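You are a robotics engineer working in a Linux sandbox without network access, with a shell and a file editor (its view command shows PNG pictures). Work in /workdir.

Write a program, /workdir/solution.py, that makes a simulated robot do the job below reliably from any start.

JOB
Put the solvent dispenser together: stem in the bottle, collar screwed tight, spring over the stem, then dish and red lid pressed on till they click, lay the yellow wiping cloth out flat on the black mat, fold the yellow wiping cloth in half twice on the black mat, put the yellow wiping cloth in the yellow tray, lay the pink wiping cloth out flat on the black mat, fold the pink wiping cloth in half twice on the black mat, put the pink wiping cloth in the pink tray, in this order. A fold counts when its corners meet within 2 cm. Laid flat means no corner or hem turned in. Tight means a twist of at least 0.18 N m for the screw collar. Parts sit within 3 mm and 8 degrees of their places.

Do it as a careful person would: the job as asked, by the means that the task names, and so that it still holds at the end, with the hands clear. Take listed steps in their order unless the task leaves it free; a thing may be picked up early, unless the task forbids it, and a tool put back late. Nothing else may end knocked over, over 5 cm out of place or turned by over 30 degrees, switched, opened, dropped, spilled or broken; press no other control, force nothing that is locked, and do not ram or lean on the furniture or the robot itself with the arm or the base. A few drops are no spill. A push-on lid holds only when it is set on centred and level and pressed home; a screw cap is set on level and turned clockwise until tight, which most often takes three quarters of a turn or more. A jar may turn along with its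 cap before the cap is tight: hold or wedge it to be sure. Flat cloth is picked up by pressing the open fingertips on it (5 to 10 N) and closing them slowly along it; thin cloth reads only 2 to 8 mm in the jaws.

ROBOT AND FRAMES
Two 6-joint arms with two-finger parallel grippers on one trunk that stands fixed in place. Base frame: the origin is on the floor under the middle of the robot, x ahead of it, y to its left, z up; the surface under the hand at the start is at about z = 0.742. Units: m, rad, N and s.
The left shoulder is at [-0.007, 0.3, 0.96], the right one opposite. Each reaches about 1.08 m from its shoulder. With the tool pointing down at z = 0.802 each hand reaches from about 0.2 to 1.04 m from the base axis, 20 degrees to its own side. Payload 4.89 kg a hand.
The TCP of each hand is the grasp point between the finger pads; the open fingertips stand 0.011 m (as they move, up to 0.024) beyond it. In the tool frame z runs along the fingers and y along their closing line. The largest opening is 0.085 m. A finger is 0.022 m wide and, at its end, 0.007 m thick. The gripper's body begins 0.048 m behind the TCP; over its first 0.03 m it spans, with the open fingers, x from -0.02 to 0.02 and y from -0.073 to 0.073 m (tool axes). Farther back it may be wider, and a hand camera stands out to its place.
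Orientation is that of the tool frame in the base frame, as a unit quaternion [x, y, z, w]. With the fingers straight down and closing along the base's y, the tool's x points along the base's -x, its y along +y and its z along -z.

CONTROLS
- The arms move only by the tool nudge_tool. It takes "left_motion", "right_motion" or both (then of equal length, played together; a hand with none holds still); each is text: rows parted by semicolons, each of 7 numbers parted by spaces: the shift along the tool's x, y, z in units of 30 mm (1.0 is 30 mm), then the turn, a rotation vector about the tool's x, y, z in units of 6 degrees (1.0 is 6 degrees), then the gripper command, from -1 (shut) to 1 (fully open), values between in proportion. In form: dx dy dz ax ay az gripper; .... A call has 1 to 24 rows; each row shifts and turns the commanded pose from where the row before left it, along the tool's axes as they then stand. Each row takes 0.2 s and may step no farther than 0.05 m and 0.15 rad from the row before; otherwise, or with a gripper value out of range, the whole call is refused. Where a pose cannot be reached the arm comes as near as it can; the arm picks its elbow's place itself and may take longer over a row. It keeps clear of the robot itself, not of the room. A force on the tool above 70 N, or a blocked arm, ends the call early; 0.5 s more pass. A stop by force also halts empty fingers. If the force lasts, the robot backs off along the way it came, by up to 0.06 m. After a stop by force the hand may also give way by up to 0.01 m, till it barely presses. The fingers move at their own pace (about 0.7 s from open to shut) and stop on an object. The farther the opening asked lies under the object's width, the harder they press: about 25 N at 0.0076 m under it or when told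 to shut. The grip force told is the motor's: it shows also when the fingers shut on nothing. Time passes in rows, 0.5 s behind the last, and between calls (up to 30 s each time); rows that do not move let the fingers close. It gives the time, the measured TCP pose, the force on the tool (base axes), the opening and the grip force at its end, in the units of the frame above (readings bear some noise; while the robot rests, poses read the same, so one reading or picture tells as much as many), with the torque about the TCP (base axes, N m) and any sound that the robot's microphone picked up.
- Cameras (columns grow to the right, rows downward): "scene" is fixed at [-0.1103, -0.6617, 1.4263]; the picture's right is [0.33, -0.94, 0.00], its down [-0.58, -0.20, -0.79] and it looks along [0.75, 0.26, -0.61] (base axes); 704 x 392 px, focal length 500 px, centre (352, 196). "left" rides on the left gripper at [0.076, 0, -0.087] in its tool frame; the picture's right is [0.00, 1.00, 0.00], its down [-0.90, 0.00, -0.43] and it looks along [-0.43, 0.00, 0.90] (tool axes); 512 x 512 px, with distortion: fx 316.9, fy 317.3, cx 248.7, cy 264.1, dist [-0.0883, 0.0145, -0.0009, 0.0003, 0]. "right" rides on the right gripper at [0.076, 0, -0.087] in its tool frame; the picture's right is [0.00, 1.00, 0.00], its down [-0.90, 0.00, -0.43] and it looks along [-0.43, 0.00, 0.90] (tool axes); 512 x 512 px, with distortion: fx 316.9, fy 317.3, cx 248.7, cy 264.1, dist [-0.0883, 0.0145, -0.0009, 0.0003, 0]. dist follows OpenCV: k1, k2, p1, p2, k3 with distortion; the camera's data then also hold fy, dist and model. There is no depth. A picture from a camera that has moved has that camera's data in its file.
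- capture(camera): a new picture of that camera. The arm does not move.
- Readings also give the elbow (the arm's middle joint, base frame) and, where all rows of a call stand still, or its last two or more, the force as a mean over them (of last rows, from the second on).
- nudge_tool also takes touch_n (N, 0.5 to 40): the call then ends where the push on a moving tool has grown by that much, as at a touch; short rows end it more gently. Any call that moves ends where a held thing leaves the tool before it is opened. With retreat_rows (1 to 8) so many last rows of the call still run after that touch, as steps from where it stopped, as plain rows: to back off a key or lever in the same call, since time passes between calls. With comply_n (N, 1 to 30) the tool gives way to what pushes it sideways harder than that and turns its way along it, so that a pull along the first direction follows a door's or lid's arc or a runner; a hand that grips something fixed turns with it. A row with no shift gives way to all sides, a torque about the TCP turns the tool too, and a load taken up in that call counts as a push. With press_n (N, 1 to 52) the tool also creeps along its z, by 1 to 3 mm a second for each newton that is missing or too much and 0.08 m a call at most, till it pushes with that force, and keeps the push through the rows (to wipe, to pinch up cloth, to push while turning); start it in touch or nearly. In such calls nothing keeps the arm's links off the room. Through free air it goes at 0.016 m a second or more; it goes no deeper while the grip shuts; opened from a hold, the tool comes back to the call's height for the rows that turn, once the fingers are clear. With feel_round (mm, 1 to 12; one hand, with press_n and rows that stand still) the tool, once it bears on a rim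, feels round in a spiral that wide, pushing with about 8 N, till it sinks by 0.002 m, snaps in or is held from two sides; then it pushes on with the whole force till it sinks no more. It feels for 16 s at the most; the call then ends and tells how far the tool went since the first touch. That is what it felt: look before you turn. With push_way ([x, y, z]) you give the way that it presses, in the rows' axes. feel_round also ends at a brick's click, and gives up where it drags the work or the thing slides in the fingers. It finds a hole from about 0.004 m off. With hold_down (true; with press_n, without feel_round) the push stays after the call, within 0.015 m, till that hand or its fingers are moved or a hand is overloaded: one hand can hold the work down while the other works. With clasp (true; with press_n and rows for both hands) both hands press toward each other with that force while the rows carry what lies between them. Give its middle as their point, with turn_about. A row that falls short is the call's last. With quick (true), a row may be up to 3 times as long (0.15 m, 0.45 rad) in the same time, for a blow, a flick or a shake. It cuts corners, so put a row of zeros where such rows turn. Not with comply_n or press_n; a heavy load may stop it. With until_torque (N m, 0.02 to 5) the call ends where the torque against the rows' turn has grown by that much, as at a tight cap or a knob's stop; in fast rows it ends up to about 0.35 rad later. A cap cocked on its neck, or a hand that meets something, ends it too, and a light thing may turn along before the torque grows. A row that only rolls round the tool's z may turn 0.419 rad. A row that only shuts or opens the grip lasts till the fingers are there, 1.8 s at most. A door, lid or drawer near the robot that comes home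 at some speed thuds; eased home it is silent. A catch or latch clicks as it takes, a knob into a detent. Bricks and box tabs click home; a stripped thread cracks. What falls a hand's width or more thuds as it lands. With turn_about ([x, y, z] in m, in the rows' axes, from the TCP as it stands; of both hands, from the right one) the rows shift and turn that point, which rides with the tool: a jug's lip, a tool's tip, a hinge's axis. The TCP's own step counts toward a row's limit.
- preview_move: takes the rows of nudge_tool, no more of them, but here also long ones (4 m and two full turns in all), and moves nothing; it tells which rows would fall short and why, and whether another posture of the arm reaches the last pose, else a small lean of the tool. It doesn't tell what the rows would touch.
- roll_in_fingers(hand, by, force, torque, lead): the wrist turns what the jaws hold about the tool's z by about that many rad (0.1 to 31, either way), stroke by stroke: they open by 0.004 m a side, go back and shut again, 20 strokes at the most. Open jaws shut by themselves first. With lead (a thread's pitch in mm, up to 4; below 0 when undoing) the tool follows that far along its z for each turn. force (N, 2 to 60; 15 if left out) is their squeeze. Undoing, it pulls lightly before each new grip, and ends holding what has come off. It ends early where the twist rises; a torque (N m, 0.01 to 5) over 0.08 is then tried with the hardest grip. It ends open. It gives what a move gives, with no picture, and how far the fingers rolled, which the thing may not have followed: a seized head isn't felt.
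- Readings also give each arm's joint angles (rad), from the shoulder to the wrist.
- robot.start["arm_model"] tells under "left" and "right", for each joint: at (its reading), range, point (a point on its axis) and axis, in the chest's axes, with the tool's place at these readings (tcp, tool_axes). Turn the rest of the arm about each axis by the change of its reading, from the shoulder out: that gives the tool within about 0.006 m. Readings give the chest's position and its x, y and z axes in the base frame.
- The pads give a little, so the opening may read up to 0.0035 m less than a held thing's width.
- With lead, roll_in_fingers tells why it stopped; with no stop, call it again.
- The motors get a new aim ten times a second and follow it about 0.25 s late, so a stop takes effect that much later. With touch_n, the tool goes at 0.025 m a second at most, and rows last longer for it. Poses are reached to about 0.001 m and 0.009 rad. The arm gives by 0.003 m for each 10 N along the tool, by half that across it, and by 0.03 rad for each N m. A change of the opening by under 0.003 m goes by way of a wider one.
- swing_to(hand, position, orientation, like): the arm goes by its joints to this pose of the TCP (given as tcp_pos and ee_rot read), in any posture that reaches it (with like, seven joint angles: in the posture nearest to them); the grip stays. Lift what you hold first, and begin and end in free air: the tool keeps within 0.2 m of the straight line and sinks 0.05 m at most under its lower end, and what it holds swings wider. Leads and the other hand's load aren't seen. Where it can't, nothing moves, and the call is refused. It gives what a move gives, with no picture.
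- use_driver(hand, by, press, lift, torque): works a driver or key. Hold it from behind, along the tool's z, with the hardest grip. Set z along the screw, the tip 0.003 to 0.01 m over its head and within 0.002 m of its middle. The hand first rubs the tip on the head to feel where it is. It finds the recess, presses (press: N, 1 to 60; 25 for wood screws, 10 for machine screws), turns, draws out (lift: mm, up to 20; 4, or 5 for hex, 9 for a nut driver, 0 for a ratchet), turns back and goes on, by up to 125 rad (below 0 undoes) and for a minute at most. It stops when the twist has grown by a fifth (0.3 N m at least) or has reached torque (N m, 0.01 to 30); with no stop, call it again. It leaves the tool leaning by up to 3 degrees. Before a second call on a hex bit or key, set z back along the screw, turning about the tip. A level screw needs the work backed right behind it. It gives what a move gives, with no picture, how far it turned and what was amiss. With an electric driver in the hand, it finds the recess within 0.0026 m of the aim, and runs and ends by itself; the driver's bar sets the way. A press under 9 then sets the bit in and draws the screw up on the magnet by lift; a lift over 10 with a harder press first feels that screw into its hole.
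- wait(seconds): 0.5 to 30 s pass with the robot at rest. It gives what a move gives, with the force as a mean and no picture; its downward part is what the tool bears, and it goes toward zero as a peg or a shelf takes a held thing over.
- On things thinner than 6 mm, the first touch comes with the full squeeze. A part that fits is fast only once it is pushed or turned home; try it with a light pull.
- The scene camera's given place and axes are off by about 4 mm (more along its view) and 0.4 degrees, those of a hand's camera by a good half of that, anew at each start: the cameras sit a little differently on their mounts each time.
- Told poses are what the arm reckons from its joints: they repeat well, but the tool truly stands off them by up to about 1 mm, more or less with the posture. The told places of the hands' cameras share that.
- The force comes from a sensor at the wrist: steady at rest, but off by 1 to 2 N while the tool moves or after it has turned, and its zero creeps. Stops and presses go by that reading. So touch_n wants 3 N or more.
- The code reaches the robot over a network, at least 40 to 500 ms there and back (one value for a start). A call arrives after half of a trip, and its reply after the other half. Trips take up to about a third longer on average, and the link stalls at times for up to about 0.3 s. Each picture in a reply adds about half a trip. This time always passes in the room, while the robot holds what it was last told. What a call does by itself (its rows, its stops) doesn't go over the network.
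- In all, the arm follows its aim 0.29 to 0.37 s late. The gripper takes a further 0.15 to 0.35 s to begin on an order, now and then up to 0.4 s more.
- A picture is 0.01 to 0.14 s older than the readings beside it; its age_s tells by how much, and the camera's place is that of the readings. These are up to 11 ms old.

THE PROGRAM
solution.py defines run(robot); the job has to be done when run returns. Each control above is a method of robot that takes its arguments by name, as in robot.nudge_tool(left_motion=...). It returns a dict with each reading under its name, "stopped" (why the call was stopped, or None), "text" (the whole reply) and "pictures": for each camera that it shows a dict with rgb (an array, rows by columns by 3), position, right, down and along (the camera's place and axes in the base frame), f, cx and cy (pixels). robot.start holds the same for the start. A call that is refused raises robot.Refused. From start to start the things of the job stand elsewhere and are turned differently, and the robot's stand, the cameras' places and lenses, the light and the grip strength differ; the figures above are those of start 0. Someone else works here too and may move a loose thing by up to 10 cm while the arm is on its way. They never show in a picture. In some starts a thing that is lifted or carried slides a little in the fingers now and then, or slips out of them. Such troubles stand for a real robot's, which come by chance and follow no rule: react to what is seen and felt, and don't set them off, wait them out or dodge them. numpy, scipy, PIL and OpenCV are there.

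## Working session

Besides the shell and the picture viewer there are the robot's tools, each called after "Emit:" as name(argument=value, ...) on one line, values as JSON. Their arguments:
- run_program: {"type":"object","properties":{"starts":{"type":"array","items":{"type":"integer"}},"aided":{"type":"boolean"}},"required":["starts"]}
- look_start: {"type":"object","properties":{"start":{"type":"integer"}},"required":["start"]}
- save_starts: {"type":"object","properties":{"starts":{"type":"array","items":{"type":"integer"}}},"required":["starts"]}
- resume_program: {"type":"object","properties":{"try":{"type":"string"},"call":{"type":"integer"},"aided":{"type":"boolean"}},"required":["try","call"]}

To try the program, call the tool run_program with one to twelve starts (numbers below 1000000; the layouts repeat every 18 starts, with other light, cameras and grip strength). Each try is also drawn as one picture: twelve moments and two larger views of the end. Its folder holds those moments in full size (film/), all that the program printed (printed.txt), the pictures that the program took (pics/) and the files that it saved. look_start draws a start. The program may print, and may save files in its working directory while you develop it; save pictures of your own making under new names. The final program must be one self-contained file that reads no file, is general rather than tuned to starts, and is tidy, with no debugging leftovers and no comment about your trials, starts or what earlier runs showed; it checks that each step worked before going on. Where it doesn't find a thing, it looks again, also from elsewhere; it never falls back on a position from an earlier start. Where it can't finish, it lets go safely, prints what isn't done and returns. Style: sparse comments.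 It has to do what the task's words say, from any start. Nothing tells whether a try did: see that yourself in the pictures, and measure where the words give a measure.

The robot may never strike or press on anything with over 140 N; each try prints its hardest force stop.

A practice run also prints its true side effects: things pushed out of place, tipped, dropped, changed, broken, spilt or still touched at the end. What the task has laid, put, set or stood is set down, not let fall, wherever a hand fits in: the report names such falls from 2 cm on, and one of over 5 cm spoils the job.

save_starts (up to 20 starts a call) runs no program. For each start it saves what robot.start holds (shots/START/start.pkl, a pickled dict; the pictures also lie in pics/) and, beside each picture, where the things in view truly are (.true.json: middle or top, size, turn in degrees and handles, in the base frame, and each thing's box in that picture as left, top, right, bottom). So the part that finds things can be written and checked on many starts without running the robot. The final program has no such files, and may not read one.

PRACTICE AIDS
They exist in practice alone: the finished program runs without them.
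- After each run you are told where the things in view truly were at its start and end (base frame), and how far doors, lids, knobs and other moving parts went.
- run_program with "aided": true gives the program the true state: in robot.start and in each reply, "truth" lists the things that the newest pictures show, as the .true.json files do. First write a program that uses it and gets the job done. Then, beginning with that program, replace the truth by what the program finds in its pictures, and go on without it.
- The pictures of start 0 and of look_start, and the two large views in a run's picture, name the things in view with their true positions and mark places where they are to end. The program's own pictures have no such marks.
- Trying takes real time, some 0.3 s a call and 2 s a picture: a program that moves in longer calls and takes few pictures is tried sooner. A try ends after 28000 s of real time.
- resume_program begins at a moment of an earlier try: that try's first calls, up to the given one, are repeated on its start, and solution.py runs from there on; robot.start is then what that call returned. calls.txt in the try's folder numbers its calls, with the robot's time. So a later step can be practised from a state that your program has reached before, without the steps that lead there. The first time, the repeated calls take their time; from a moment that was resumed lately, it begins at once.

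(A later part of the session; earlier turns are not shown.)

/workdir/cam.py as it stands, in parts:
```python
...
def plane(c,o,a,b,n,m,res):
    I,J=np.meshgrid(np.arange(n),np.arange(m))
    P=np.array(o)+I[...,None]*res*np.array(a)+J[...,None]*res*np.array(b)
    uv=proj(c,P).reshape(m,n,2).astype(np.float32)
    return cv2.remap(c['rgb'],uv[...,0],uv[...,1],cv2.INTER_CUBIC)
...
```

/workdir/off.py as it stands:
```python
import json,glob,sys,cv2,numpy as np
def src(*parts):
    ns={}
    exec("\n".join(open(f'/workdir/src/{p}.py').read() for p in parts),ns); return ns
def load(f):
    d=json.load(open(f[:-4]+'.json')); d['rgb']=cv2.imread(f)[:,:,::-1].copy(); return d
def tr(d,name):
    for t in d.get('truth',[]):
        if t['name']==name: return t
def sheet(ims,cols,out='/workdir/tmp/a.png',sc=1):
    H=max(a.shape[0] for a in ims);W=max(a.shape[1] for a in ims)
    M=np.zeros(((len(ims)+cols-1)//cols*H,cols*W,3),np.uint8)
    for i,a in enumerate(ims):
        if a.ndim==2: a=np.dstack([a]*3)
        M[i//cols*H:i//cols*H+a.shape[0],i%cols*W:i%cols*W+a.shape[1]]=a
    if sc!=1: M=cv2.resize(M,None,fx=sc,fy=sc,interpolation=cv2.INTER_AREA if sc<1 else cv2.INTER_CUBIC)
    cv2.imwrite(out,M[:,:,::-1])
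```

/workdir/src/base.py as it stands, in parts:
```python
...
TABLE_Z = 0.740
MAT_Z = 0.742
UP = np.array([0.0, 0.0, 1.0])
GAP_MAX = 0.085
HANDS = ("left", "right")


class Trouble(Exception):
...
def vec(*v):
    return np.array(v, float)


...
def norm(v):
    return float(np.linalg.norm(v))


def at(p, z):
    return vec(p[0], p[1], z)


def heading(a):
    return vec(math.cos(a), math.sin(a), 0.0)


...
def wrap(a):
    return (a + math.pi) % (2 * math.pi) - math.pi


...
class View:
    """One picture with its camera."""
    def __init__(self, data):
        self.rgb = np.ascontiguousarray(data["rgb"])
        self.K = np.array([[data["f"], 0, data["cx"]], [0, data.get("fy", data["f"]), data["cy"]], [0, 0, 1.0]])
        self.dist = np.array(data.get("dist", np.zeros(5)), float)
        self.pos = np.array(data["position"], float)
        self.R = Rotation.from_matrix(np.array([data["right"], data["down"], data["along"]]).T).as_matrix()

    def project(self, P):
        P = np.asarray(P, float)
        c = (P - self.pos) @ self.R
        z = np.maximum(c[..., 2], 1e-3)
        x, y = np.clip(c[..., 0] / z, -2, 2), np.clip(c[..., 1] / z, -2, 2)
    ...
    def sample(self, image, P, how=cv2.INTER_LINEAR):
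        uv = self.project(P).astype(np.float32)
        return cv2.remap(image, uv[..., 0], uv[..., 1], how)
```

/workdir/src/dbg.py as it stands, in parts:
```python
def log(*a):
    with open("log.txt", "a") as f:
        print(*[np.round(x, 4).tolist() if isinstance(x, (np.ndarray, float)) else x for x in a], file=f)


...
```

View /workdir/tmp/a.png

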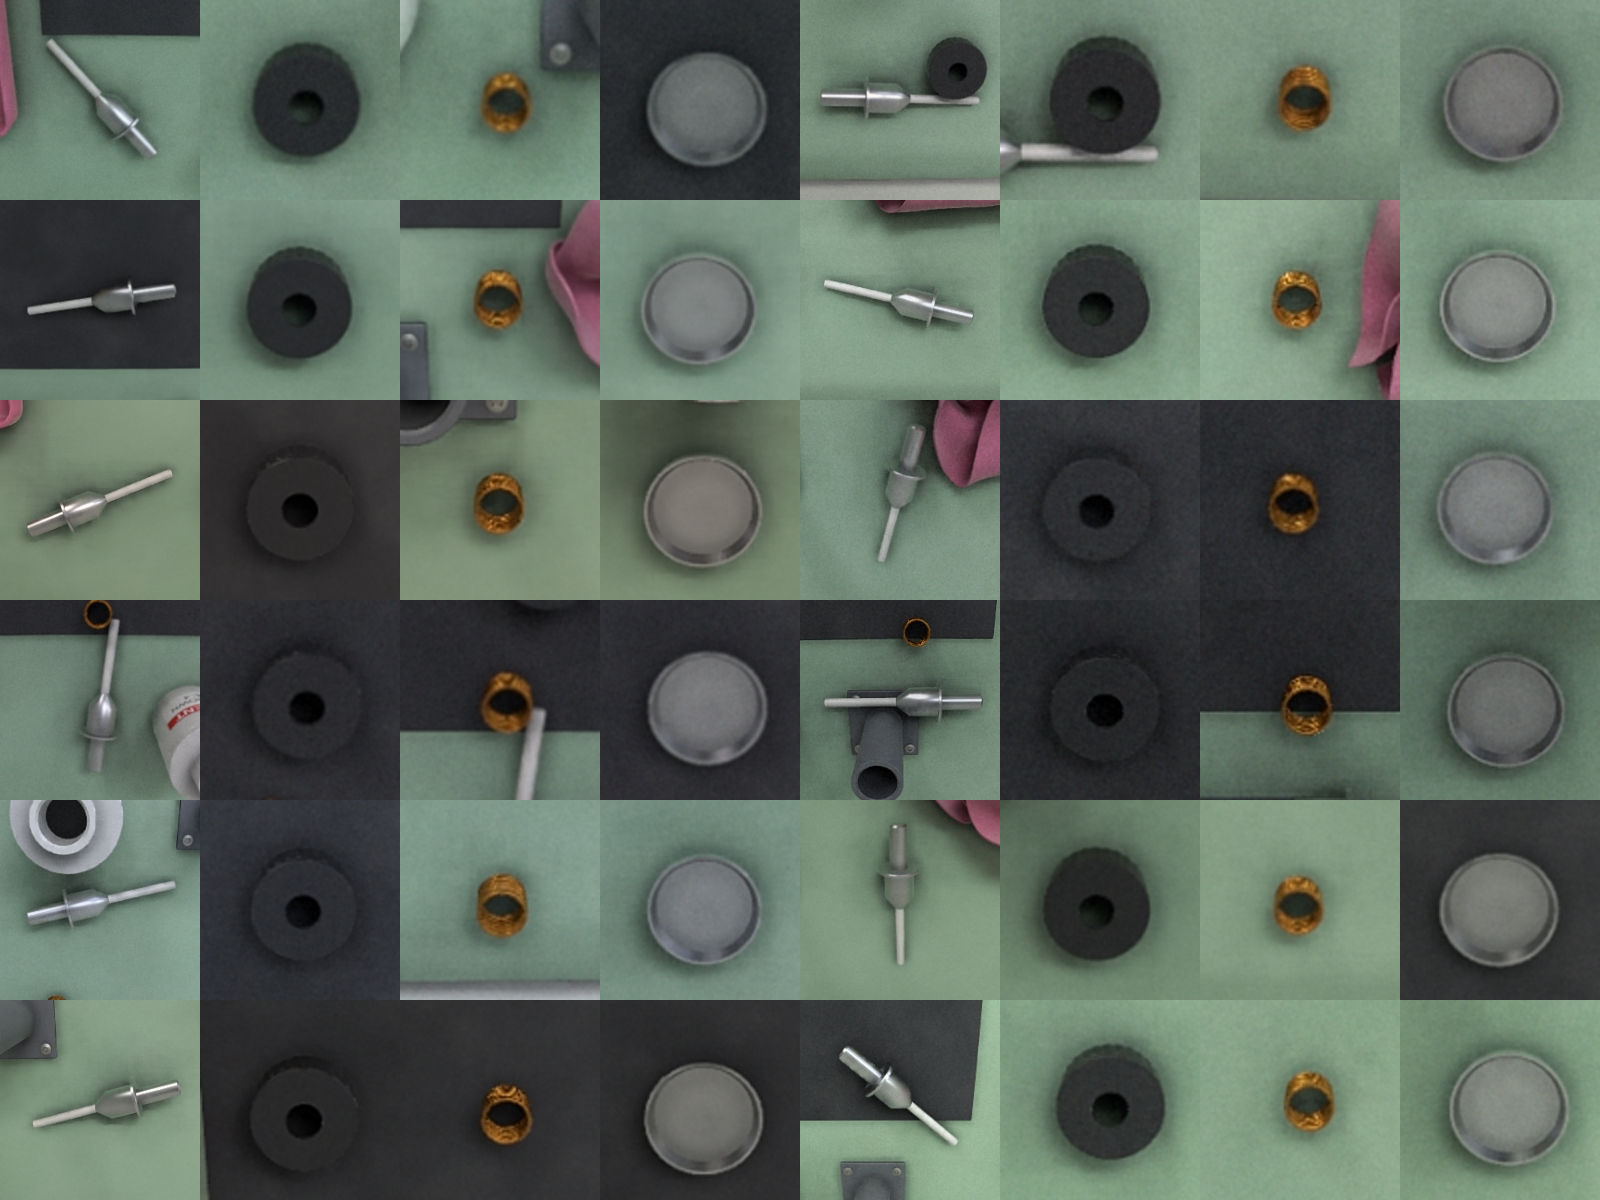

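```bash
cd /workdir && cat > src/see.py <<'E'


def ramp(x, lo, hi):
    return np.clip((x - lo) / (hi - lo), 0, 1)


class Shades:
    """How much each pixel of a picture looks like each material, from 0 to 1."""

    def __init__(self, rgb):
        f = cv2.GaussianBlur(rgb.astype(np.float32), (0, 0), 0.7)
        r, g, b = f[..., 0] + 4, f[..., 1] + 4, f[..., 2] + 4
        light = (r + g + b) / 3
        green = (g - np.maximum(r, b)) / light
        upper = np.s_[:290]
        table = (green[upper] > 0.09) & (light[upper] > 70)
        level = np.median(light[upper][table]) if table.mean() > 0.03 else 2.6 * np.median(light[upper])
        self.light = light / level
        spread = (f.max(-1) - f.min(-1)) / (f.max(-1) + 15)
        plain = ramp(spread, 0.3, 0.2) * ramp((g - (r + b) / 2) / light, 0.15, 0.07)
        self.table = ramp(green, 0.04, 0.1)
        self.metal = plain * ramp(self.light, 0.45, 0.65)
        self.black = plain * ramp(self.light, 0.6, 0.48)
        self.white = plain * ramp(self.light, 0.8, 1.0)
        self.grey = plain * ramp(self.light, 0.9, 0.75) * ramp(self.light, 0.25, 0.35)
        self.deep = -np.log(self.light).astype(np.float32)
        self.red = ramp((r - np.maximum(g, b)) / r, 0.42, 0.6) * ramp(self.light, 0.2, 0.35)
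        self.bronze = ramp((g - b) / r, 0.1, 0.3) * ramp(g / r, 0.84, 0.74) * ramp(g / r, 0.35, 0.45)
        self.yellow = ramp((np.minimum(r, g) - b) / r, 0.15, 0.45) * ramp(g / r, 1.15, 1.03)
        self.pink = ramp((r - g) / r, 0.08, 0.22) * ramp((b - g) / r, 0.0, 0.06)


class Plan:
    """A square of a level plane as a map: x runs up, y to the left."""

    def __init__(self, view, centre, half, z, cell):
        n = int(2 * half / cell) + 1
        self.view, self.cell, self.z = view, cell, z
        self.corner = vec(centre[0] + half, centre[1] + half)
        self.P = self.world(np.stack(np.meshgrid(np.arange(n), np.arange(n)), -1))
        self.uv = view.project(self.P).astype(np.float32)
        self.seen = self.of(view.free) > 0.99

    def of(self, image):
        return cv2.remap(image, self.uv[..., 0], self.uv[..., 1], cv2.INTER_LINEAR)

    def world(self, ji):
        ji = np.asarray(ji, float)
        x, y = self.corner[0] - ji[..., 1] * self.cell, self.corner[1] - ji[..., 0] * self.cell
        return np.stack([x, y, np.full(x.shape, self.z)], -1)

    def pixel(self, p):
        p = np.asarray(p, float)
        return np.stack([self.corner[1] - p[..., 1], self.corner[0] - p[..., 0]], -1) / self.cell

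    def ring(self, image, inner, outer):
        """The mean of a map over a ring round each of its points."""
        n = int(outer / self.cell) + 1
        d = np.hypot(*np.ogrid[-n:n + 1, -n:n + 1]) * self.cell
        k = np.clip((outer - d) / self.cell + 0.5, 0, 1)
        if inner:
            k *= np.clip((d - inner) / self.cell + 0.5, 0, 1)
        return cv2.filter2D(image.astype(np.float32), -1, k / k.sum(), borderType=cv2.BORDER_CONSTANT)

    def behind(self, towers):
        """Where upright cylinders (centre, radius, top) hide the plane."""
        mask = np.zeros(self.seen.shape, np.uint8)
        eye = self.view.pos
        for centre, radius, top in towers:
            for z in np.linspace(TABLE_Z, top, 14):
                k = (eye[2] - self.z) / (eye[2] - z)
                j, i = self.pixel(eye + k * (at(centre, z) - eye))
                cv2.circle(mask, (round(j), round(i)), round(k * radius / self.cell), 1, -1)
        return mask > 0

    def best(self, score):
        i, j = np.unravel_index(np.argmax(score), score.shape)
        return self.P[i, j].copy(), float(score[i, j])


def edge_fit(view, centre, edges, span=0.004):
    """Shifts a centre till circles round it lie on edges: (image, radius, top z, height of the wall, cap)."""
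    a = np.arange(60) * math.pi / 30
    out = np.stack([np.cos(a), np.sin(a), 0 * a], -1)
    far = out @ (centre - view.pos) > 0
    for reach in (span, span / 6):
        g = np.linspace(-reach, reach, 17)
        tries = at(centre, 0) + np.stack(np.meshgrid(g, g, [0]), -1).reshape(-1, 1, 3)
        score = 0
        for image, radius, top, wall, cap in edges:
            P = tries + np.where(far, top, top - wall)[:, None] * UP
            step = view.sample(image, P + out * (radius - 0.001)) - view.sample(image, P + out * (radius + 0.001))
            score = score + np.clip(step / cap, -1, 1).mean(1)
        weight = np.exp((score - score.max()) / 0.01)
        centre = at(weight @ tries[:, 0] / weight.sum(), centre[2])
    return centre, float(score.max())


PARTS = {"collar": (0.0195, 0.018), "spring": (0.009, 0.017), "dish": (0.021, 0.019), "lid": (0.0235, 0.016)}
NECK_Z = 0.832
POST_Z = 0.825
STEM_SHAPE = ((-0.057, -0.028, 0.006), (-0.028, -0.026, 0.015), (-0.026, -0.005, 0.0105), (-0.005, 0.005, 0.007),
              (0.005, 0.057, 0.003))
STEM_SLOPE = math.radians(8)


def find_mat(view):
    plan = Plan(view, view.pos + vec(0.2, 0, 0), 0.45, MAT_Z, 0.002)
    dark = ((plan.of(view.shades.black) > 0.5) & plan.seen).astype(np.uint8)
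    dark = cv2.morphologyEx(dark, cv2.MORPH_OPEN, np.ones((5, 5)))
    for c in sorted(cv2.findContours(dark, cv2.RETR_LIST, cv2.CHAIN_APPROX_NONE)[0], key=cv2.contourArea)[::-1][:5]:
        filled = cv2.drawContours(np.zeros_like(dark), [c], 0, 1, -1)
        filled = cv2.morphologyEx(filled, cv2.MORPH_OPEN, np.ones((41, 41)))
        if filled.any():
            middle, size, _ = cv2.minAreaRect(cv2.findNonZero(filled))
            if all(abs(s * plan.cell - MAT_SIDE) < 0.03 for s in size):
                return plan.world(middle)
    return None


def find_bottle(view, near, half):
    plan = Plan(view, near, half, NECK_Z - 0.004, 0.001)
    s = view.shades
    white = plan.of(s.white) * plan.seen
    deep = plan.of(np.clip(s.deep, -0.3, 0.9))
    score = plan.ring(white, 0.0115, 0.02) * np.clip(plan.ring(deep, 0, 0.007) - plan.ring(deep, 0.0115, 0.015), 0, 0.6) / 0.6
    return plan.best(score)


def find_post(view, near, half):
    plan = Plan(view, near, half, POST_Z, 0.001)
    s = view.shades
    deep = plan.of(np.clip(s.deep, 0, 2))
    hole = np.clip(plan.ring(deep, 0, 0.009) - plan.ring(deep, 0.012, 0.0145), 0, 0.6) / 0.6
    free = np.clip(2 * plan.ring(plan.of(s.table), 0.017, 0.021), 0, 1)
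    return plan.best(plan.ring(plan.of(s.grey) * plan.seen, 0.0115, 0.0145) * hole * free)


def find_part(view, name, near, half, towers, floor=MAT_Z - 0.001):
    """The likeliest place of a round part, and how well it fits."""
    radius, height = PARTS[name]
    s = view.shades
    plan = Plan(view, near, half + 0.03, floor + height * (0.55 if name in ("spring", "lid") else 0.95), 0.001)
    seen = plan.seen & ~plan.behind(towers)
    image = plan.of({"collar": s.black, "spring": s.bronze, "dish": s.metal, "lid": s.red}[name])
    inside = plan.ring(image * seen, 0.008 if name == "collar" else radius * 0.5 * (name == "spring"), radius - 0.001)
    outside = plan.ring(image * plan.seen, radius + 0.005, radius + 0.010)
    score = inside - outside
    if name == "collar":
        deep = plan.of(np.clip(s.deep, 0.7, 3))
        hole = plan.ring(deep, 0, 0.005) - plan.ring(deep, 0.008, 0.016)
        score = ramp(inside, 0.6, 0.95) * np.maximum(ramp(hole, 0.1, 0.5), ramp(score, 0.5, 0.9))
    if name == "spring":
        score = 1.4 * inside - 2 * outside - 2 * plan.ring(plan.of(s.yellow), 0.015, 0.022)
    if name == "dish":
        score = inside * (1 - 1.5 * outside)
    return plan.best(score * (np.abs(plan.P - near)[..., :2].max(-1) <= half))


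def refine_part(view, name, centre, floor):
    radius, height = PARTS[name]
    s, top = view.shades, floor + height
    edges = {"collar": [(s.deep, 0.0065, top, 0, 0.7), (1 - s.table, radius, top, height, 1)],
             "spring": [(s.bronze, radius, top, height, 1)],
             "dish": [(s.metal, radius, top, 0, 1)],
             "lid": [(s.red, radius, top, height, 1)]}[name]
    return edge_fit(view, centre, edges, 0.006)


def stem_marks():
    """Points (along, across) inside the stem's outline and beside it, with their weights."""
    inside, outside = [], []
    for a, b, r in STEM_SHAPE:
        for s in np.arange(a + 0.001, b, 0.002):
            inside += [(s, k * (r - 0.0015)) for k in (-1, 0, 1)]
            outside += [(s, k * (r + 0.003)) for k in (-1, 1)]
    outside += [(e, k * 0.002) for e in (-0.060, -0.061, -0.062, 0.060, 0.061, 0.062) for k in (-1, 1)]
    return np.array(inside + outside), np.r_[[1 / len(inside)] * len(inside), [-1.2 / len(outside)] * len(outside)]


def find_stem(view, near, half, towers):
    """The middle of the lying stem, the bearing of its tip, and how well it fits."""
    plan = Plan(view, near, half + 0.06, 0.752, 0.002)
    shade = view.shades.metal * (0.6 + 0.4 * view.shades.white)
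    image = plan.of(cv2.GaussianBlur(shade, (0, 0), 0.7)) * (plan.seen & ~plan.behind(towers))
    marks, weights = stem_marks()
    found = []
    for a in np.radians(np.arange(0, 360, 5)):
        offset = marks[:, :1] * heading(a) + marks[:, 1:] * heading(a + math.pi / 2)
        k = np.zeros((71, 71), np.float32)
        np.add.at(k, tuple(np.round(35 - offset[:, :2] / plan.cell).astype(int).T), weights)
        score = cv2.filter2D(image, -1, k, borderType=cv2.BORDER_CONSTANT)
        found.append(plan.best(score * (np.abs(plan.P - near)[..., :2].max(-1) <= half)) + (a,))
    centre, _, a = max(found, key=lambda f: f[1])
    for reach, sweep in ((0.004, 0.07), (0.0012, 0.02)):
        g = np.linspace(-reach, reach, 9)
        tries = at(centre, 0.752) + np.stack(np.meshgrid(g, g, [0]), -1).reshape(-1, 1, 3)
        found = []
        for b in a + np.linspace(-sweep, sweep, 7):
            axis = heading(b) * math.cos(STEM_SLOPE) - UP * math.sin(STEM_SLOPE)
            score = view.sample(shade, tries + marks[:, :1] * axis + marks[:, 1:] * heading(b + math.pi / 2)) @ weights
            found.append((tries[np.argmax(score), 0], b, float(score.max())))
        centre, a, best = max(found, key=lambda f: f[2])
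    return centre, wrap(a), best
E
python3 - <<'E'
import re
s=open('/workdir/src/base.py').read()
s=s.replace('''        self.R = Rotation.from_matrix(np.array([data["right"], data["down"], data["along"]]).T).as_matrix()
''','''        self.R = Rotation.from_matrix(np.array([data["right"], data["down"], data["along"]]).T).as_matrix()
        self.shades = Shades(self.rgb)
        self.free = np.ones(self.rgb.shape[:2], np.float32)
        for side in (1, -1):
            cv2.fillPoly(self.free, [np.array([(252 + side * u, v) for u, v in FINGER_OUTLINE])], 0)
''').replace('MAT_Z = 0.742\n','MAT_Z = 0.742\nMAT_SIDE = 0.35\n').replace('HANDS = ("left", "right")\n','HANDS = ("left", "right")\nFINGER_OUTLINE = ((0, 450), (140, 450), (95, 345), (95, 295), (145, 295), (265, 385), (265, 515), (0, 515))\n')
open('/workdir/src/base.py','w').write(s)
E
cat > t_see.py <<'E'
import sys,time; sys.path.insert(0,'/workdir')
from off import *
globals().update(src('base','see'))
N={'collar':'screw collar','spring':'bronze spring','dish':'steel dish','lid':'red dust lid','stem':'pump stem'}
res={k:[] for k in list(N)+['bottle','post']}; fine={k:[] for k in N}
for R in sorted(glob.glob('runs/008_*')):
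    D=[(f,load(f)) for f in sorted(glob.glob(R+'/s*.png'))]
    T={}
    for f,d in D: T.update({t['name']:t for t in d['truth']})
    mat=np.array(T['black mat']['top']); b=mat+[.24,0,0]
    m=find_mat(View(D[0][1])); print(R[9:],'mat',None if m is None else np.round((m-mat)[:2]*1e3,1),end=' ')
    towers=[(b,.031,.815),(b,.018,.832),(b+[0,.1,0],.018,.825)]
    for f,d in D[1:3]:
        v=View(d)
        p,s=find_bottle(v,b,.25); res['bottle'].append((norm((p-b)[:2]),s,f))
        p,s=find_post(v,b,.25); res['post'].append((norm((p-b-[0,.1,0])[:2]),s,f))
        for k,n in N.items():
            c=np.array(T[n]['centre'])
            if k=='stem': p,a,s=find_stem(v,b+[-.04,.05,0],.27,towers)
            else: p,s=find_part(v,k,b+[-.04,.05,0],.27,towers)
            res[k].append((norm((p-c)[:2]),s,f))
    for (f,d),k in zip(D[3:8],('stem','collar','spring','dish','lid')):
        v=View(d); c=np.array(T[N[k]]['centre'])
        if k=='stem': p,a,s=find_stem(v,c,.05,towers); s2=s
        else:
            p,s=find_part(v,k,c,.1,towers); p,s2=refine_part(v,k,p,c[2]-PARTS[k][1]/2)
        print(k[:2],np.round((p-c)[:2]*1e3,1),'%.2f %.2f'%(s,s2),end=' ')
    print()
for k,r in res.items():
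    print(k,'hit',' '.join('%.2f'%s for e,s,f in sorted(r,key=lambda x:x[1]) if e<.012),'| miss',' '.join('%.2f(%s)'%(s,f[14:20]) for e,s,f in sorted(r,key=lambda x:-x[1]) if e>=.012))
E
time python3 t_see.py
```

```text
start1 mat [-0.7 -0.1] st [-0.1  2.6] 0.82 0.82 co [-1.5  1.5] 1.00 1.07 sp [-0.   0.9] 0.82 0.47 di [-0.1  1.1] 0.65 0.52 li [-2.7  1.3] 1.00 0.48 
start10 mat [-2.1  0.8] st [-1.   2.3] 0.73 0.73 co [-1.7  0.6] 1.00 0.98 sp [-1.7  0.9] 1.17 0.75 di [-0.8  0.4] 0.97 0.51 li [-1.4  0.6] 1.00 0.86 
start11 mat [-1.3 -2. ] st [ 0.3 -2.3] 0.84 0.84 co [-0.6 -0.7] 1.00 1.23 sp [-0.7 -2.1] 1.00 0.48 di [ 0.2 -0.9] 0.97 0.94 li [-2.1 -1.3] 0.99 0.41 
start13 mat [-0.3 -4.5] st [-1.  -1.7] 0.79 0.79 co [-0.9 -2. ] 1.00 1.15 sp [-1.1 -2. ] 0.94 0.54 di [-0.5 -1.6] 0.97 0.96 li [ 2.4 -2. ] 1.00 0.46 
start15 mat None st [ 0.6 -1. ] 0.84 0.84 co [ 0.  -0.3] 1.00 1.00 sp [ 0.3 -0.8] 1.11 0.84 di [0.9 0.1] 0.97 0.78 li [-1.6 -0.9] 1.00 0.54 
start2 mat [-1.2 -2. ] st [ 0.6 -2. ] 0.75 0.75 co [-0.1 -2. ] 1.00 1.00 sp [ 0.5 -3. ] 1.28 0.97 di [ 0.7 -2.1] 0.98 0.72 li [-1.8 -2.1] 1.00 0.48 
start3 mat [-2.2  1.3] st [-0.3  2.6] 0.76 0.76 co [-0.8  2.1] 0.67 1.00 sp [-0.3  1.7] 1.26 0.91 di [0.3 2. ] 0.96 0.96 li [-2.3  1.5] 1.00 0.55 
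start4 mat [1.1 0.8] st [0.7 0.6] 0.77 0.77 co [-0.2  1. ] 1.00 1.00 sp [0.4 1.5] 1.14 0.97 di [0.8 1.3] 0.99 0.82 li [-1.5  0.9] 1.00 0.60 
start5 mat [-1.3 -0.7] st [0. 1.] 0.86 0.86 co [0.4 0.4] 1.00 0.99 sp [1.9 0.2] 1.23 0.44 di [0.9 0.6] 0.93 0.81 li [-1.4  0.4] 0.99 0.46 
start7 mat [-1.1 -4.3] st [1.2 0. ] 0.71 0.71 co [-0.2 -1.5] 1.00 1.02 sp [ 0.7 -1. ] 0.99 0.53 di [ 0.9 -1. ] 0.92 0.92 li [-1.  -1.4] 1.00 0.50 
start8 mat [6.6 1.5] st [4. 1.] 0.75 0.75 co [4.7 1.1] 1.00 1.00 sp [5.  1.7] 1.27 0.97 di [4.4 1. ] 0.97 0.81 li [3.2 1.1] 1.00 0.55 
start9 mat None st [0.7 3. ] 0.77 0.77 co [-1.1  3.2] 1.00 1.29 sp [-0.1  2.4] 0.82 0.63 di [-0.1  2.7] 0.98 0.91 li [-0.6  2.2] 1.00 0.91 
collar hit 0.62 0.76 1.00 1.00 1.00 1.00 1.00 1.00 1.00 1.00 1.00 1.00 1.00 1.00 1.00 1.00 1.00 1.00 1.00 | miss 1.00(5/s03_) 1.00(8/s03_) 0.26(9/s03_) 0.14(13/s03) 0.13(10/s02)
spring hit 0.90 0.93 1.01 1.10 1.10 1.19 1.19 1.20 1.22 1.23 1.24 1.25 1.27 1.30 1.34 1.35 1.35 1.36 1.38 1.38 | miss 0.04(7/s02_) 0.03(15/s02) 0.00(1/s02_) 0.00(10/s03)
dish hit 0.49 0.57 0.73 0.87 0.90 0.92 0.93 0.93 0.93 0.93 0.94 0.94 0.94 0.97 0.97 0.98 0.98 0.98 0.99 | miss 0.42(4/s03_) 0.41(15/s03) 0.40(13/s02) 0.39(11/s02) 0.27(5/s03_)
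lid hit 0.55 0.57 0.80 0.83 0.95 0.97 0.98 0.98 0.98 0.98 0.98 0.98 0.99 0.99 0.99 0.99 0.99 0.99 1.00 1.00 | miss 0.04(4/s03_) 0.00(11/s03) 0.00(8/s03_) 0.00(2/s03_)
stem hit 0.47 0.49 0.51 0.52 0.53 0.59 0.61 0.63 0.66 0.66 0.69 0.69 0.71 0.72 0.73 0.75 0.76 0.77 0.79 0.80 0.81 | miss 0.21(8/s02_) 0.09(5/s02_) -0.11(10/s02)
bottle hit 0.86 0.87 0.88 0.88 0.88 0.89 0.92 0.92 0.93 0.94 0.96 0.97 | miss 0.24(11/s03) 0.14(5/s03_) 0.12(3/s03_) 0.11(1/s03_) 0.11(9/s03_) 0.11(4/s03_) 0.11(13/s03) 0.11(8/s03_) 0.10(10/s03) 0.09(7/s03_) 0.09(15/s03) 0.08(2/s03_)
post hit 0.95 0.95 0.96 0.96 0.97 0.97 0.97 0.97 0.98 0.98 0.98 0.99 | miss 0.60(1/s02_) 0.45(10/s02) 0.41(4/s02_) 0.41(15/s02) 0.41(3/s02_) 0.40(13/s02) 0.40(2/s02_) 0.39(8/s02_) 0.39(11/s02) 0.35(9/s02_) 0.35(7/s02_) 0.31(5/s02_)
real	0m47.785s
user	0m42.207s
sys	0m1.382s
```

```bash
cd /workdir && cat > t2.py <<'E'
import sys,time; sys.path.insert(0,'/workdir')
from off import *
globals().update(src('base','see'))
N={'collar':'screw collar','spring':'bronze spring','dish':'steel dish','lid':'red dust lid','stem':'pump stem'}
ims=[]
for n in (5,8):
    d=load(f'runs/008_start{n}/s03_mid.png'); v=View(d); b=np.array(tr(d,'black mat')['top'])+[.24,0,0]
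    towers=[(b,.031,.815),(b,.018,.832),(b+[0,.1,0],.018,.825)]
    p,s=find_part(v,'collar',b+[-.04,.05,0],.27,towers); im=v.rgb.copy(); cv2.circle(im,tuple(v.project(p).astype(int).tolist()),20,(255,255,0),1); ims.append(im)
for n in (9,15):
    v=View(load(f'runs/008_start{n}/s01_wide.png')); ims.append((v.shades.black*255*v.free).astype(np.uint8))
for n in (1,13,5,10):
  for f,k,ch in (('s08_dust','lid','red'),('s06_spring','spring','bronze')):
    d=load(f'runs/008_start{n}/{f}.png'); v=View(d); u=v.project(np.array(tr(d,N[k])['centre'])).astype(int)
    a=v.rgb[u[1]-48:u[1]+48,u[0]-48:u[0]+48]; m=(getattr(v.shades,ch)[u[1]-48:u[1]+48,u[0]-48:u[0]+48]*255).astype(np.uint8)
    x=cv2.resize(np.hstack([a,np.dstack([m]*3)]),(512,256),interpolation=cv2.INTER_CUBIC)
    if k=='lid': top=x
    else: ims.append(np.vstack([top,x]))
sheet(ims,4,sc=.8)
E
python3 t2.py
```

```text
(no output)
```

View /workdir/tmp/a.png

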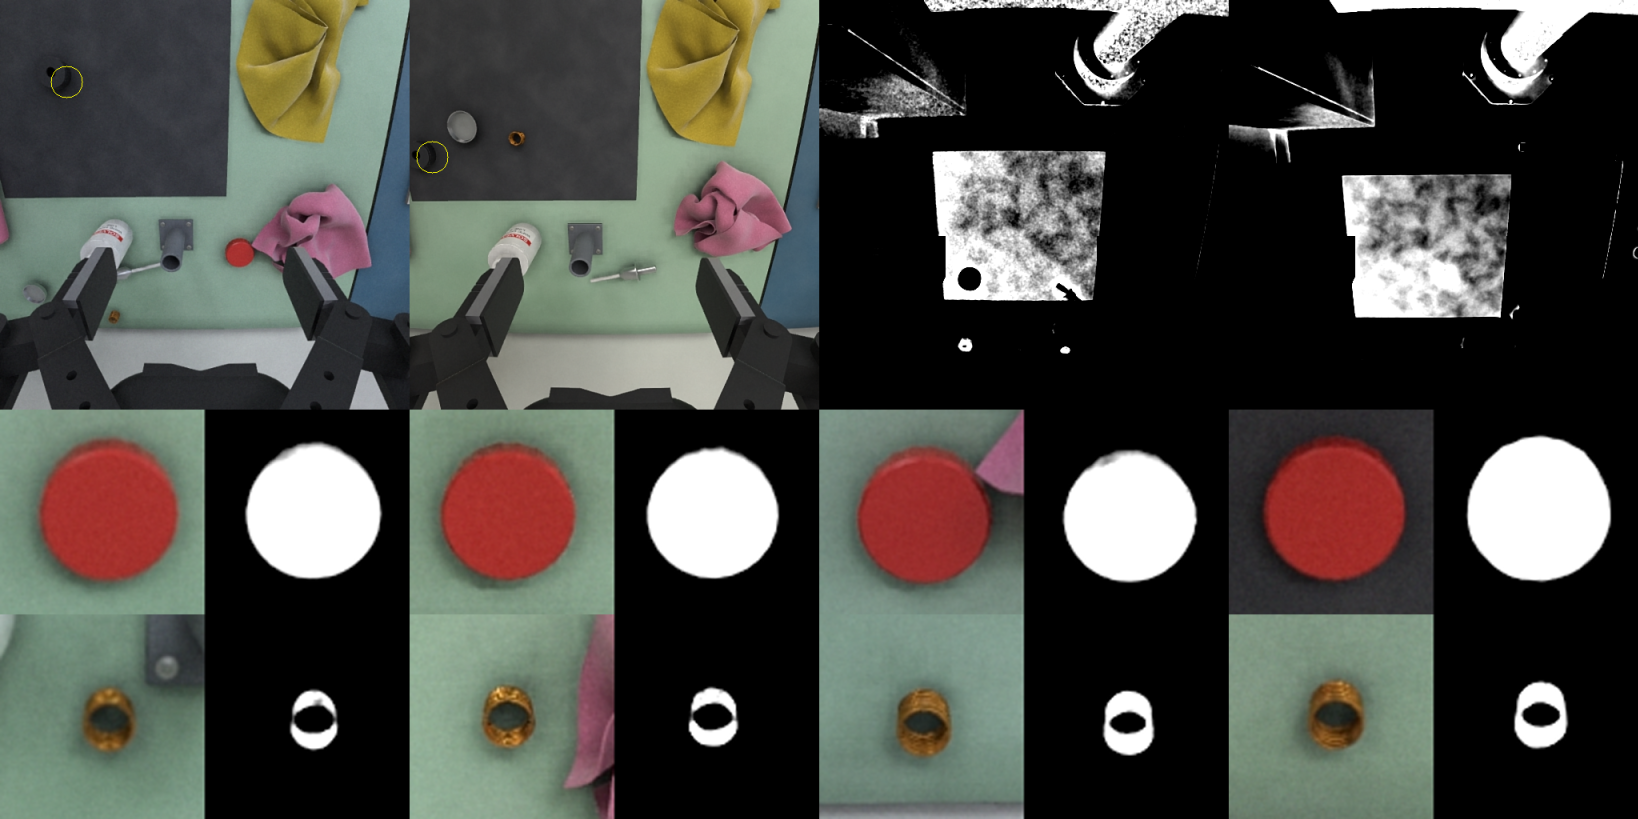

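```bash
cd /workdir && python3 - <<'E'
s=open('src/see.py').read()
s=s.replace("level = np.median(light[upper][table]) if","level = np.percentile(light[upper][table], 70) if")
s=s.replace("        self.red = ramp","        self.warm = (r - g) / level\n        self.red = ramp")
s=s.replace("np.maximum(ramp(hole, 0.1, 0.5), ramp(score, 0.5, 0.9))","np.maximum(np.tanh((hole - 0.1) / 0.4), ramp(score, 0.5, 0.9))")
s=s.replace('[(s.bronze, radius, top, height, 1)]','[(s.warm, radius, top, height, 0.3)]').replace('[(s.red, radius, top, height, 1)]','[(s.warm, radius, top, height, 0.6)]')
s=s.replace('[(s.metal, radius, top, 0, 1)]','[(s.metal, radius, top, 0, 1)]')
s=s.replace("dark = ((plan.of(view.shades.black) > 0.5) & plan.seen)","s = view.shades\n    dark = ((plan.of(s.light + s.table + s.yellow + s.pink) < 0.62) & plan.seen)")
s=s.replace("abs(s * plan.cell - MAT_SIDE) < 0.03 for s in size","abs(side * plan.cell - MAT_SIDE) < 0.03 for side in size")
open('src/see.py','w').write(s)
E
python3 t_see.py | cut -c1-250
```

```text
start1 mat [-1.7  0.9] st [-0.1  2.6] 0.80 0.80 co [-1.5  1.5] 1.00 1.07 sp [-0.   1.6] 0.82 0.74 di [0.2 1.7] 0.84 0.64 li [-1.3  1.5] 1.00 0.69 
start10 mat [-1.1  0.8] st [-1.   2.3] 0.67 0.67 co [-1.7  0.6] 1.00 0.98 sp [-1.7  1. ] 1.17 0.87 di [-0.8  0.5] 0.96 0.50 li [-1.6  0.7] 1.00 0.91 
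start11 mat [-1.3 -2. ] st [ 0. -2.] 0.82 0.82 co [-0.6 -0.7] 1.00 1.23 sp [-0.7 -1.5] 1.00 0.73 di [ 0.2 -0.9] 0.96 0.94 li [-1.1 -1.1] 0.99 0.53 
start13 mat [ 0.7 -3.5] st [-1.  -1.7] 0.79 0.79 co [-0.9 -2. ] 1.00 1.15 sp [-0.8 -2.1] 0.94 0.80 di [-0.5 -1.5] 0.96 0.96 li [-1.4 -1.9] 1.00 0.63 
start15 mat [-1.1  0.5] st [ 0.3 -1. ] 0.81 0.81 co [ 0.  -0.3] 1.00 1.00 sp [ 0.5 -0.8] 1.11 0.84 di [0.9 0.2] 0.96 0.79 li [-0.8 -0.7] 1.00 0.58 
start2 mat [-1.2 -3. ] st [ 0.6 -2.3] 0.73 0.73 co [-0.1 -2. ] 1.00 1.00 sp [ 0.6 -3. ] 1.28 0.56 di [ 0.7 -2.1] 0.97 0.73 li [-0.5 -2.2] 1.00 0.67 
start3 mat [-2.2  1.3] st [-0.3  2.6] 0.74 0.74 co [-0.8  2.1] 0.86 1.00 sp [-0.2  1.8] 1.26 0.66 di [0.3 2. ] 0.95 0.95 li [-1.3  1.6] 1.00 0.68 
start4 mat [1.1 0.8] st [0.7 0.3] 0.75 0.75 co [-0.2  1. ] 1.00 1.00 sp [1.  1.5] 1.14 0.75 di [0.8 1.3] 0.98 0.82 li [-0.9  1.1] 1.00 0.67 
start5 mat [-2.3 -0.7] st [0. 1.] 0.84 0.84 co [0.4 0.4] 1.00 0.99 sp [ 1.1 -0. ] 1.23 0.82 di [0.9 0.6] 0.92 0.82 li [0.1 0.5] 0.99 0.52 
start7 mat [-1.1 -4.3] st [1.2 0. ] 0.69 0.69 co [-0.2 -1.5] 1.00 1.02 sp [ 0.9 -1.1] 0.99 0.88 di [ 0.9 -1. ] 0.92 0.90 li [ 0.2 -1.4] 1.00 0.72 
start8 mat [5.6 1.5] st [4.  1.3] 0.75 0.75 co [4.7 1.1] 1.00 1.00 sp [4.9 2. ] 1.27 0.58 di [4.4 1. ] 0.99 0.85 li [4.  1.3] 1.00 0.77 
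start9 mat [-1.4  3.6] st [0.6 3. ] 0.74 0.74 co [-1.1  3.2] 1.00 1.29 sp [-0.2  2.5] 0.82 0.91 di [-0.1  2.7] 0.96 0.89 li [-0.8  2.3] 1.00 0.96 
collar hit 0.62 0.76 0.86 1.00 1.00 1.00 1.00 1.00 1.00 1.00 1.00 1.00 1.00 1.00 1.00 1.00 1.00 1.00 1.00 1.00 1.00 | miss 0.25(9/s03_) 0.15(13/s03) 0.13(10/s02)
spring hit 0.90 0.93 1.01 1.10 1.10 1.19 1.19 1.20 1.22 1.23 1.24 1.25 1.27 1.30 1.34 1.35 1.35 1.36 1.38 1.38 | miss 0.04(7/s02_) 0.03(15/s02) 0.00(1/s02_) 0.00(10/s03)
dish hit 0.48 0.55 0.69 0.80 0.87 0.87 0.89 0.90 0.90 0.90 0.90 0.91 0.91 0.93 0.95 0.95 0.96 0.97 0.97 | miss 0.41(4/s03_) 0.40(15/s03) 0.39(13/s02) 0.38(11/s02) 0.27(5/s03_)
lid hit 0.53 0.57 0.80 0.83 0.95 0.97 0.97 0.98 0.98 0.98 0.98 0.99 0.99 0.99 0.99 0.99 0.99 0.99 1.00 1.00 | miss 0.04(4/s03_) 0.00(11/s03) 0.00(8/s03_) 0.00(2/s03_)
stem hit 0.46 0.46 0.48 0.51 0.56 0.60 0.62 0.65 0.65 0.66 0.67 0.67 0.69 0.70 0.72 0.73 0.73 0.74 0.75 0.79 0.80 | miss 0.21(8/s02_) 0.09(5/s02_) -0.12(10/s02)
bottle hit 0.76 0.81 0.82 0.83 0.83 0.83 0.84 0.85 0.86 0.87 0.87 0.90 | miss 0.23(11/s03) 0.14(5/s03_) 0.11(3/s03_) 0.11(4/s03_) 0.11(1/s03_) 0.10(9/s03_) 0.10(8/s03_) 0.09(13/s03) 0.09(10/s03) 0.09(15/s03) 0.09(7/s03_) 0.08(2/s03_)
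post hit 0.94 0.95 0.96 0.96 0.97 0.97 0.98 0.98 0.98 0.98 0.99 0.99 | miss 0.59(1/s02_) 0.41(10/s02) 0.39(11/s02) 0.38(8/s02_) 0.38(3/s02_) 0.38(13/s02) 0.37(9/s02_) 0.37(2/s02_) 0.37(4/s02_) 0.37(15/s02) 0.35(5/s02_) 0.34(7/s02_)
```

```bash
cd /workdir && cat > t2.py <<'E'
import sys,time; sys.path.insert(0,'/workdir')
from off import *
globals().update(src('base','see'))
ims=[]
for R in sorted(glob.glob('runs/008_*')):
    D=[load(f) for f in sorted(glob.glob(R+'/s*bottle.png'))]
    b=np.array(tr(load(R+'/s01_wide.png'),'black mat')['top'])+[.24,0,0]
    V=[View(d) for d in D]
    for rb in (.0105,.011):
        E=[];S=[]
        for v in V:
            p,s=find_bottle(v,b,.03)
            p,s=edge_fit(v,at(p,NECK_Z),[(v.shades.light*-1,rb,NECK_Z,0,0.3)],0.005); E.append(p[:2]);S.append(s)
        A=np.vstack([np.hstack([np.eye(2),np.array(d['tool'])[:2,:2]]) for d in D]); x=np.linalg.lstsq(A,np.concatenate(E),rcond=None)[0]
        print(R[9:],rb,'c',np.round((x[:2]-b[:2])*1e3,1),'bias(base,yaw0)',np.round(x[2:]*[-1e3,1e3],1),'res %.2f'%(1e3*np.abs(A@x-np.concatenate(E)).max()),'%.2f'%np.mean(S),end=' | ')
    print()
    pl=Plan(V[1],E[1],.03,NECK_Z,.0002); im=pl.of(V[1].rgb); cv2.circle(im,(150,150),55,(255,0,0),1);cv2.circle(im,(150,150),75,(255,0,0),1); ims.append(im)
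sheet(ims[:4],4)
E
python3 t2.py
```

```text
start1 0.0105 c [0.6 1.3] bias(base,yaw0) [-1.1  0.5] res 0.05 1.00 | start1 0.011 c [0.5 1.6] bias(base,yaw0) [-1.3  0.4] res 0.08 1.00 | 
start10 0.0105 c [ 0.3 -0.9] bias(base,yaw0) [-1.8  1.4] res 0.12 1.00 | start10 0.011 c [ 0.3 -0.9] bias(base,yaw0) [-1.9  1.4] res 0.10 1.00 | 
start11 0.0105 c [0.3 1.1] bias(base,yaw0) [-2.2 -1.5] res 0.19 1.00 | start11 0.011 c [0.1 1.3] bias(base,yaw0) [-2.3 -1.5] res 0.15 1.00 | 
start13 0.0105 c [-0.3  0.5] bias(base,yaw0) [-1.4 -1.5] res 0.26 1.00 | start13 0.011 c [-0.5  0.6] bias(base,yaw0) [-1.5 -1.4] res 0.20 1.00 | 
start15 0.0105 c [-0.   0.2] bias(base,yaw0) [-0.5 -0.4] res 0.06 1.00 | start15 0.011 c [-0.1  0.3] bias(base,yaw0) [-0.6 -0.3] res 0.09 1.00 | 
start2 0.0105 c [-0.6  0.6] bias(base,yaw0) [-0.  -2.7] res 0.20 1.00 | start2 0.011 c [-0.8  0.8] bias(base,yaw0) [-0.3 -2.8] res 0.12 1.00 | 
start3 0.0105 c [0.5 0.5] bias(base,yaw0) [-0.8  1.5] res 0.05 1.00 | start3 0.011 c [0.3 0.8] bias(base,yaw0) [-1.   1.4] res 0.06 1.00 | 
start4 0.0105 c [0.6 0.8] bias(base,yaw0) [-0.5  0.7] res 0.21 1.00 | start4 0.011 c [0.5 0.9] bias(base,yaw0) [-0.5  0.6] res 0.17 1.00 | 
start5 0.0105 c [1.1 0.4] bias(base,yaw0) [-1.6  0.2] res 0.07 1.00 | start5 0.011 c [0.8 0.6] bias(base,yaw0) [-1.7  0.1] res 0.02 1.00 | 
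start7 0.0105 c [0.5 1.3] bias(base,yaw0) [ 0.2 -1.7] res 0.08 1.00 | start7 0.011 c [0.3 1.5] bias(base,yaw0) [ 0.  -1.8] res 0.07 1.00 | 
start8 0.0105 c [0.4 1.1] bias(base,yaw0) [3.4 0.5] res 0.07 1.00 | start8 0.011 c [0.4 1.2] bias(base,yaw0) [3.3 0.5] res 0.10 1.00 | 
start9 0.0105 c [-0.8  0.8] bias(base,yaw0) [0.5 2. ] res 0.20 1.00 | start9 0.011 c [-0.9  0.9] bias(base,yaw0) [0.4 1.9] res 0.22 1.00 | 
```

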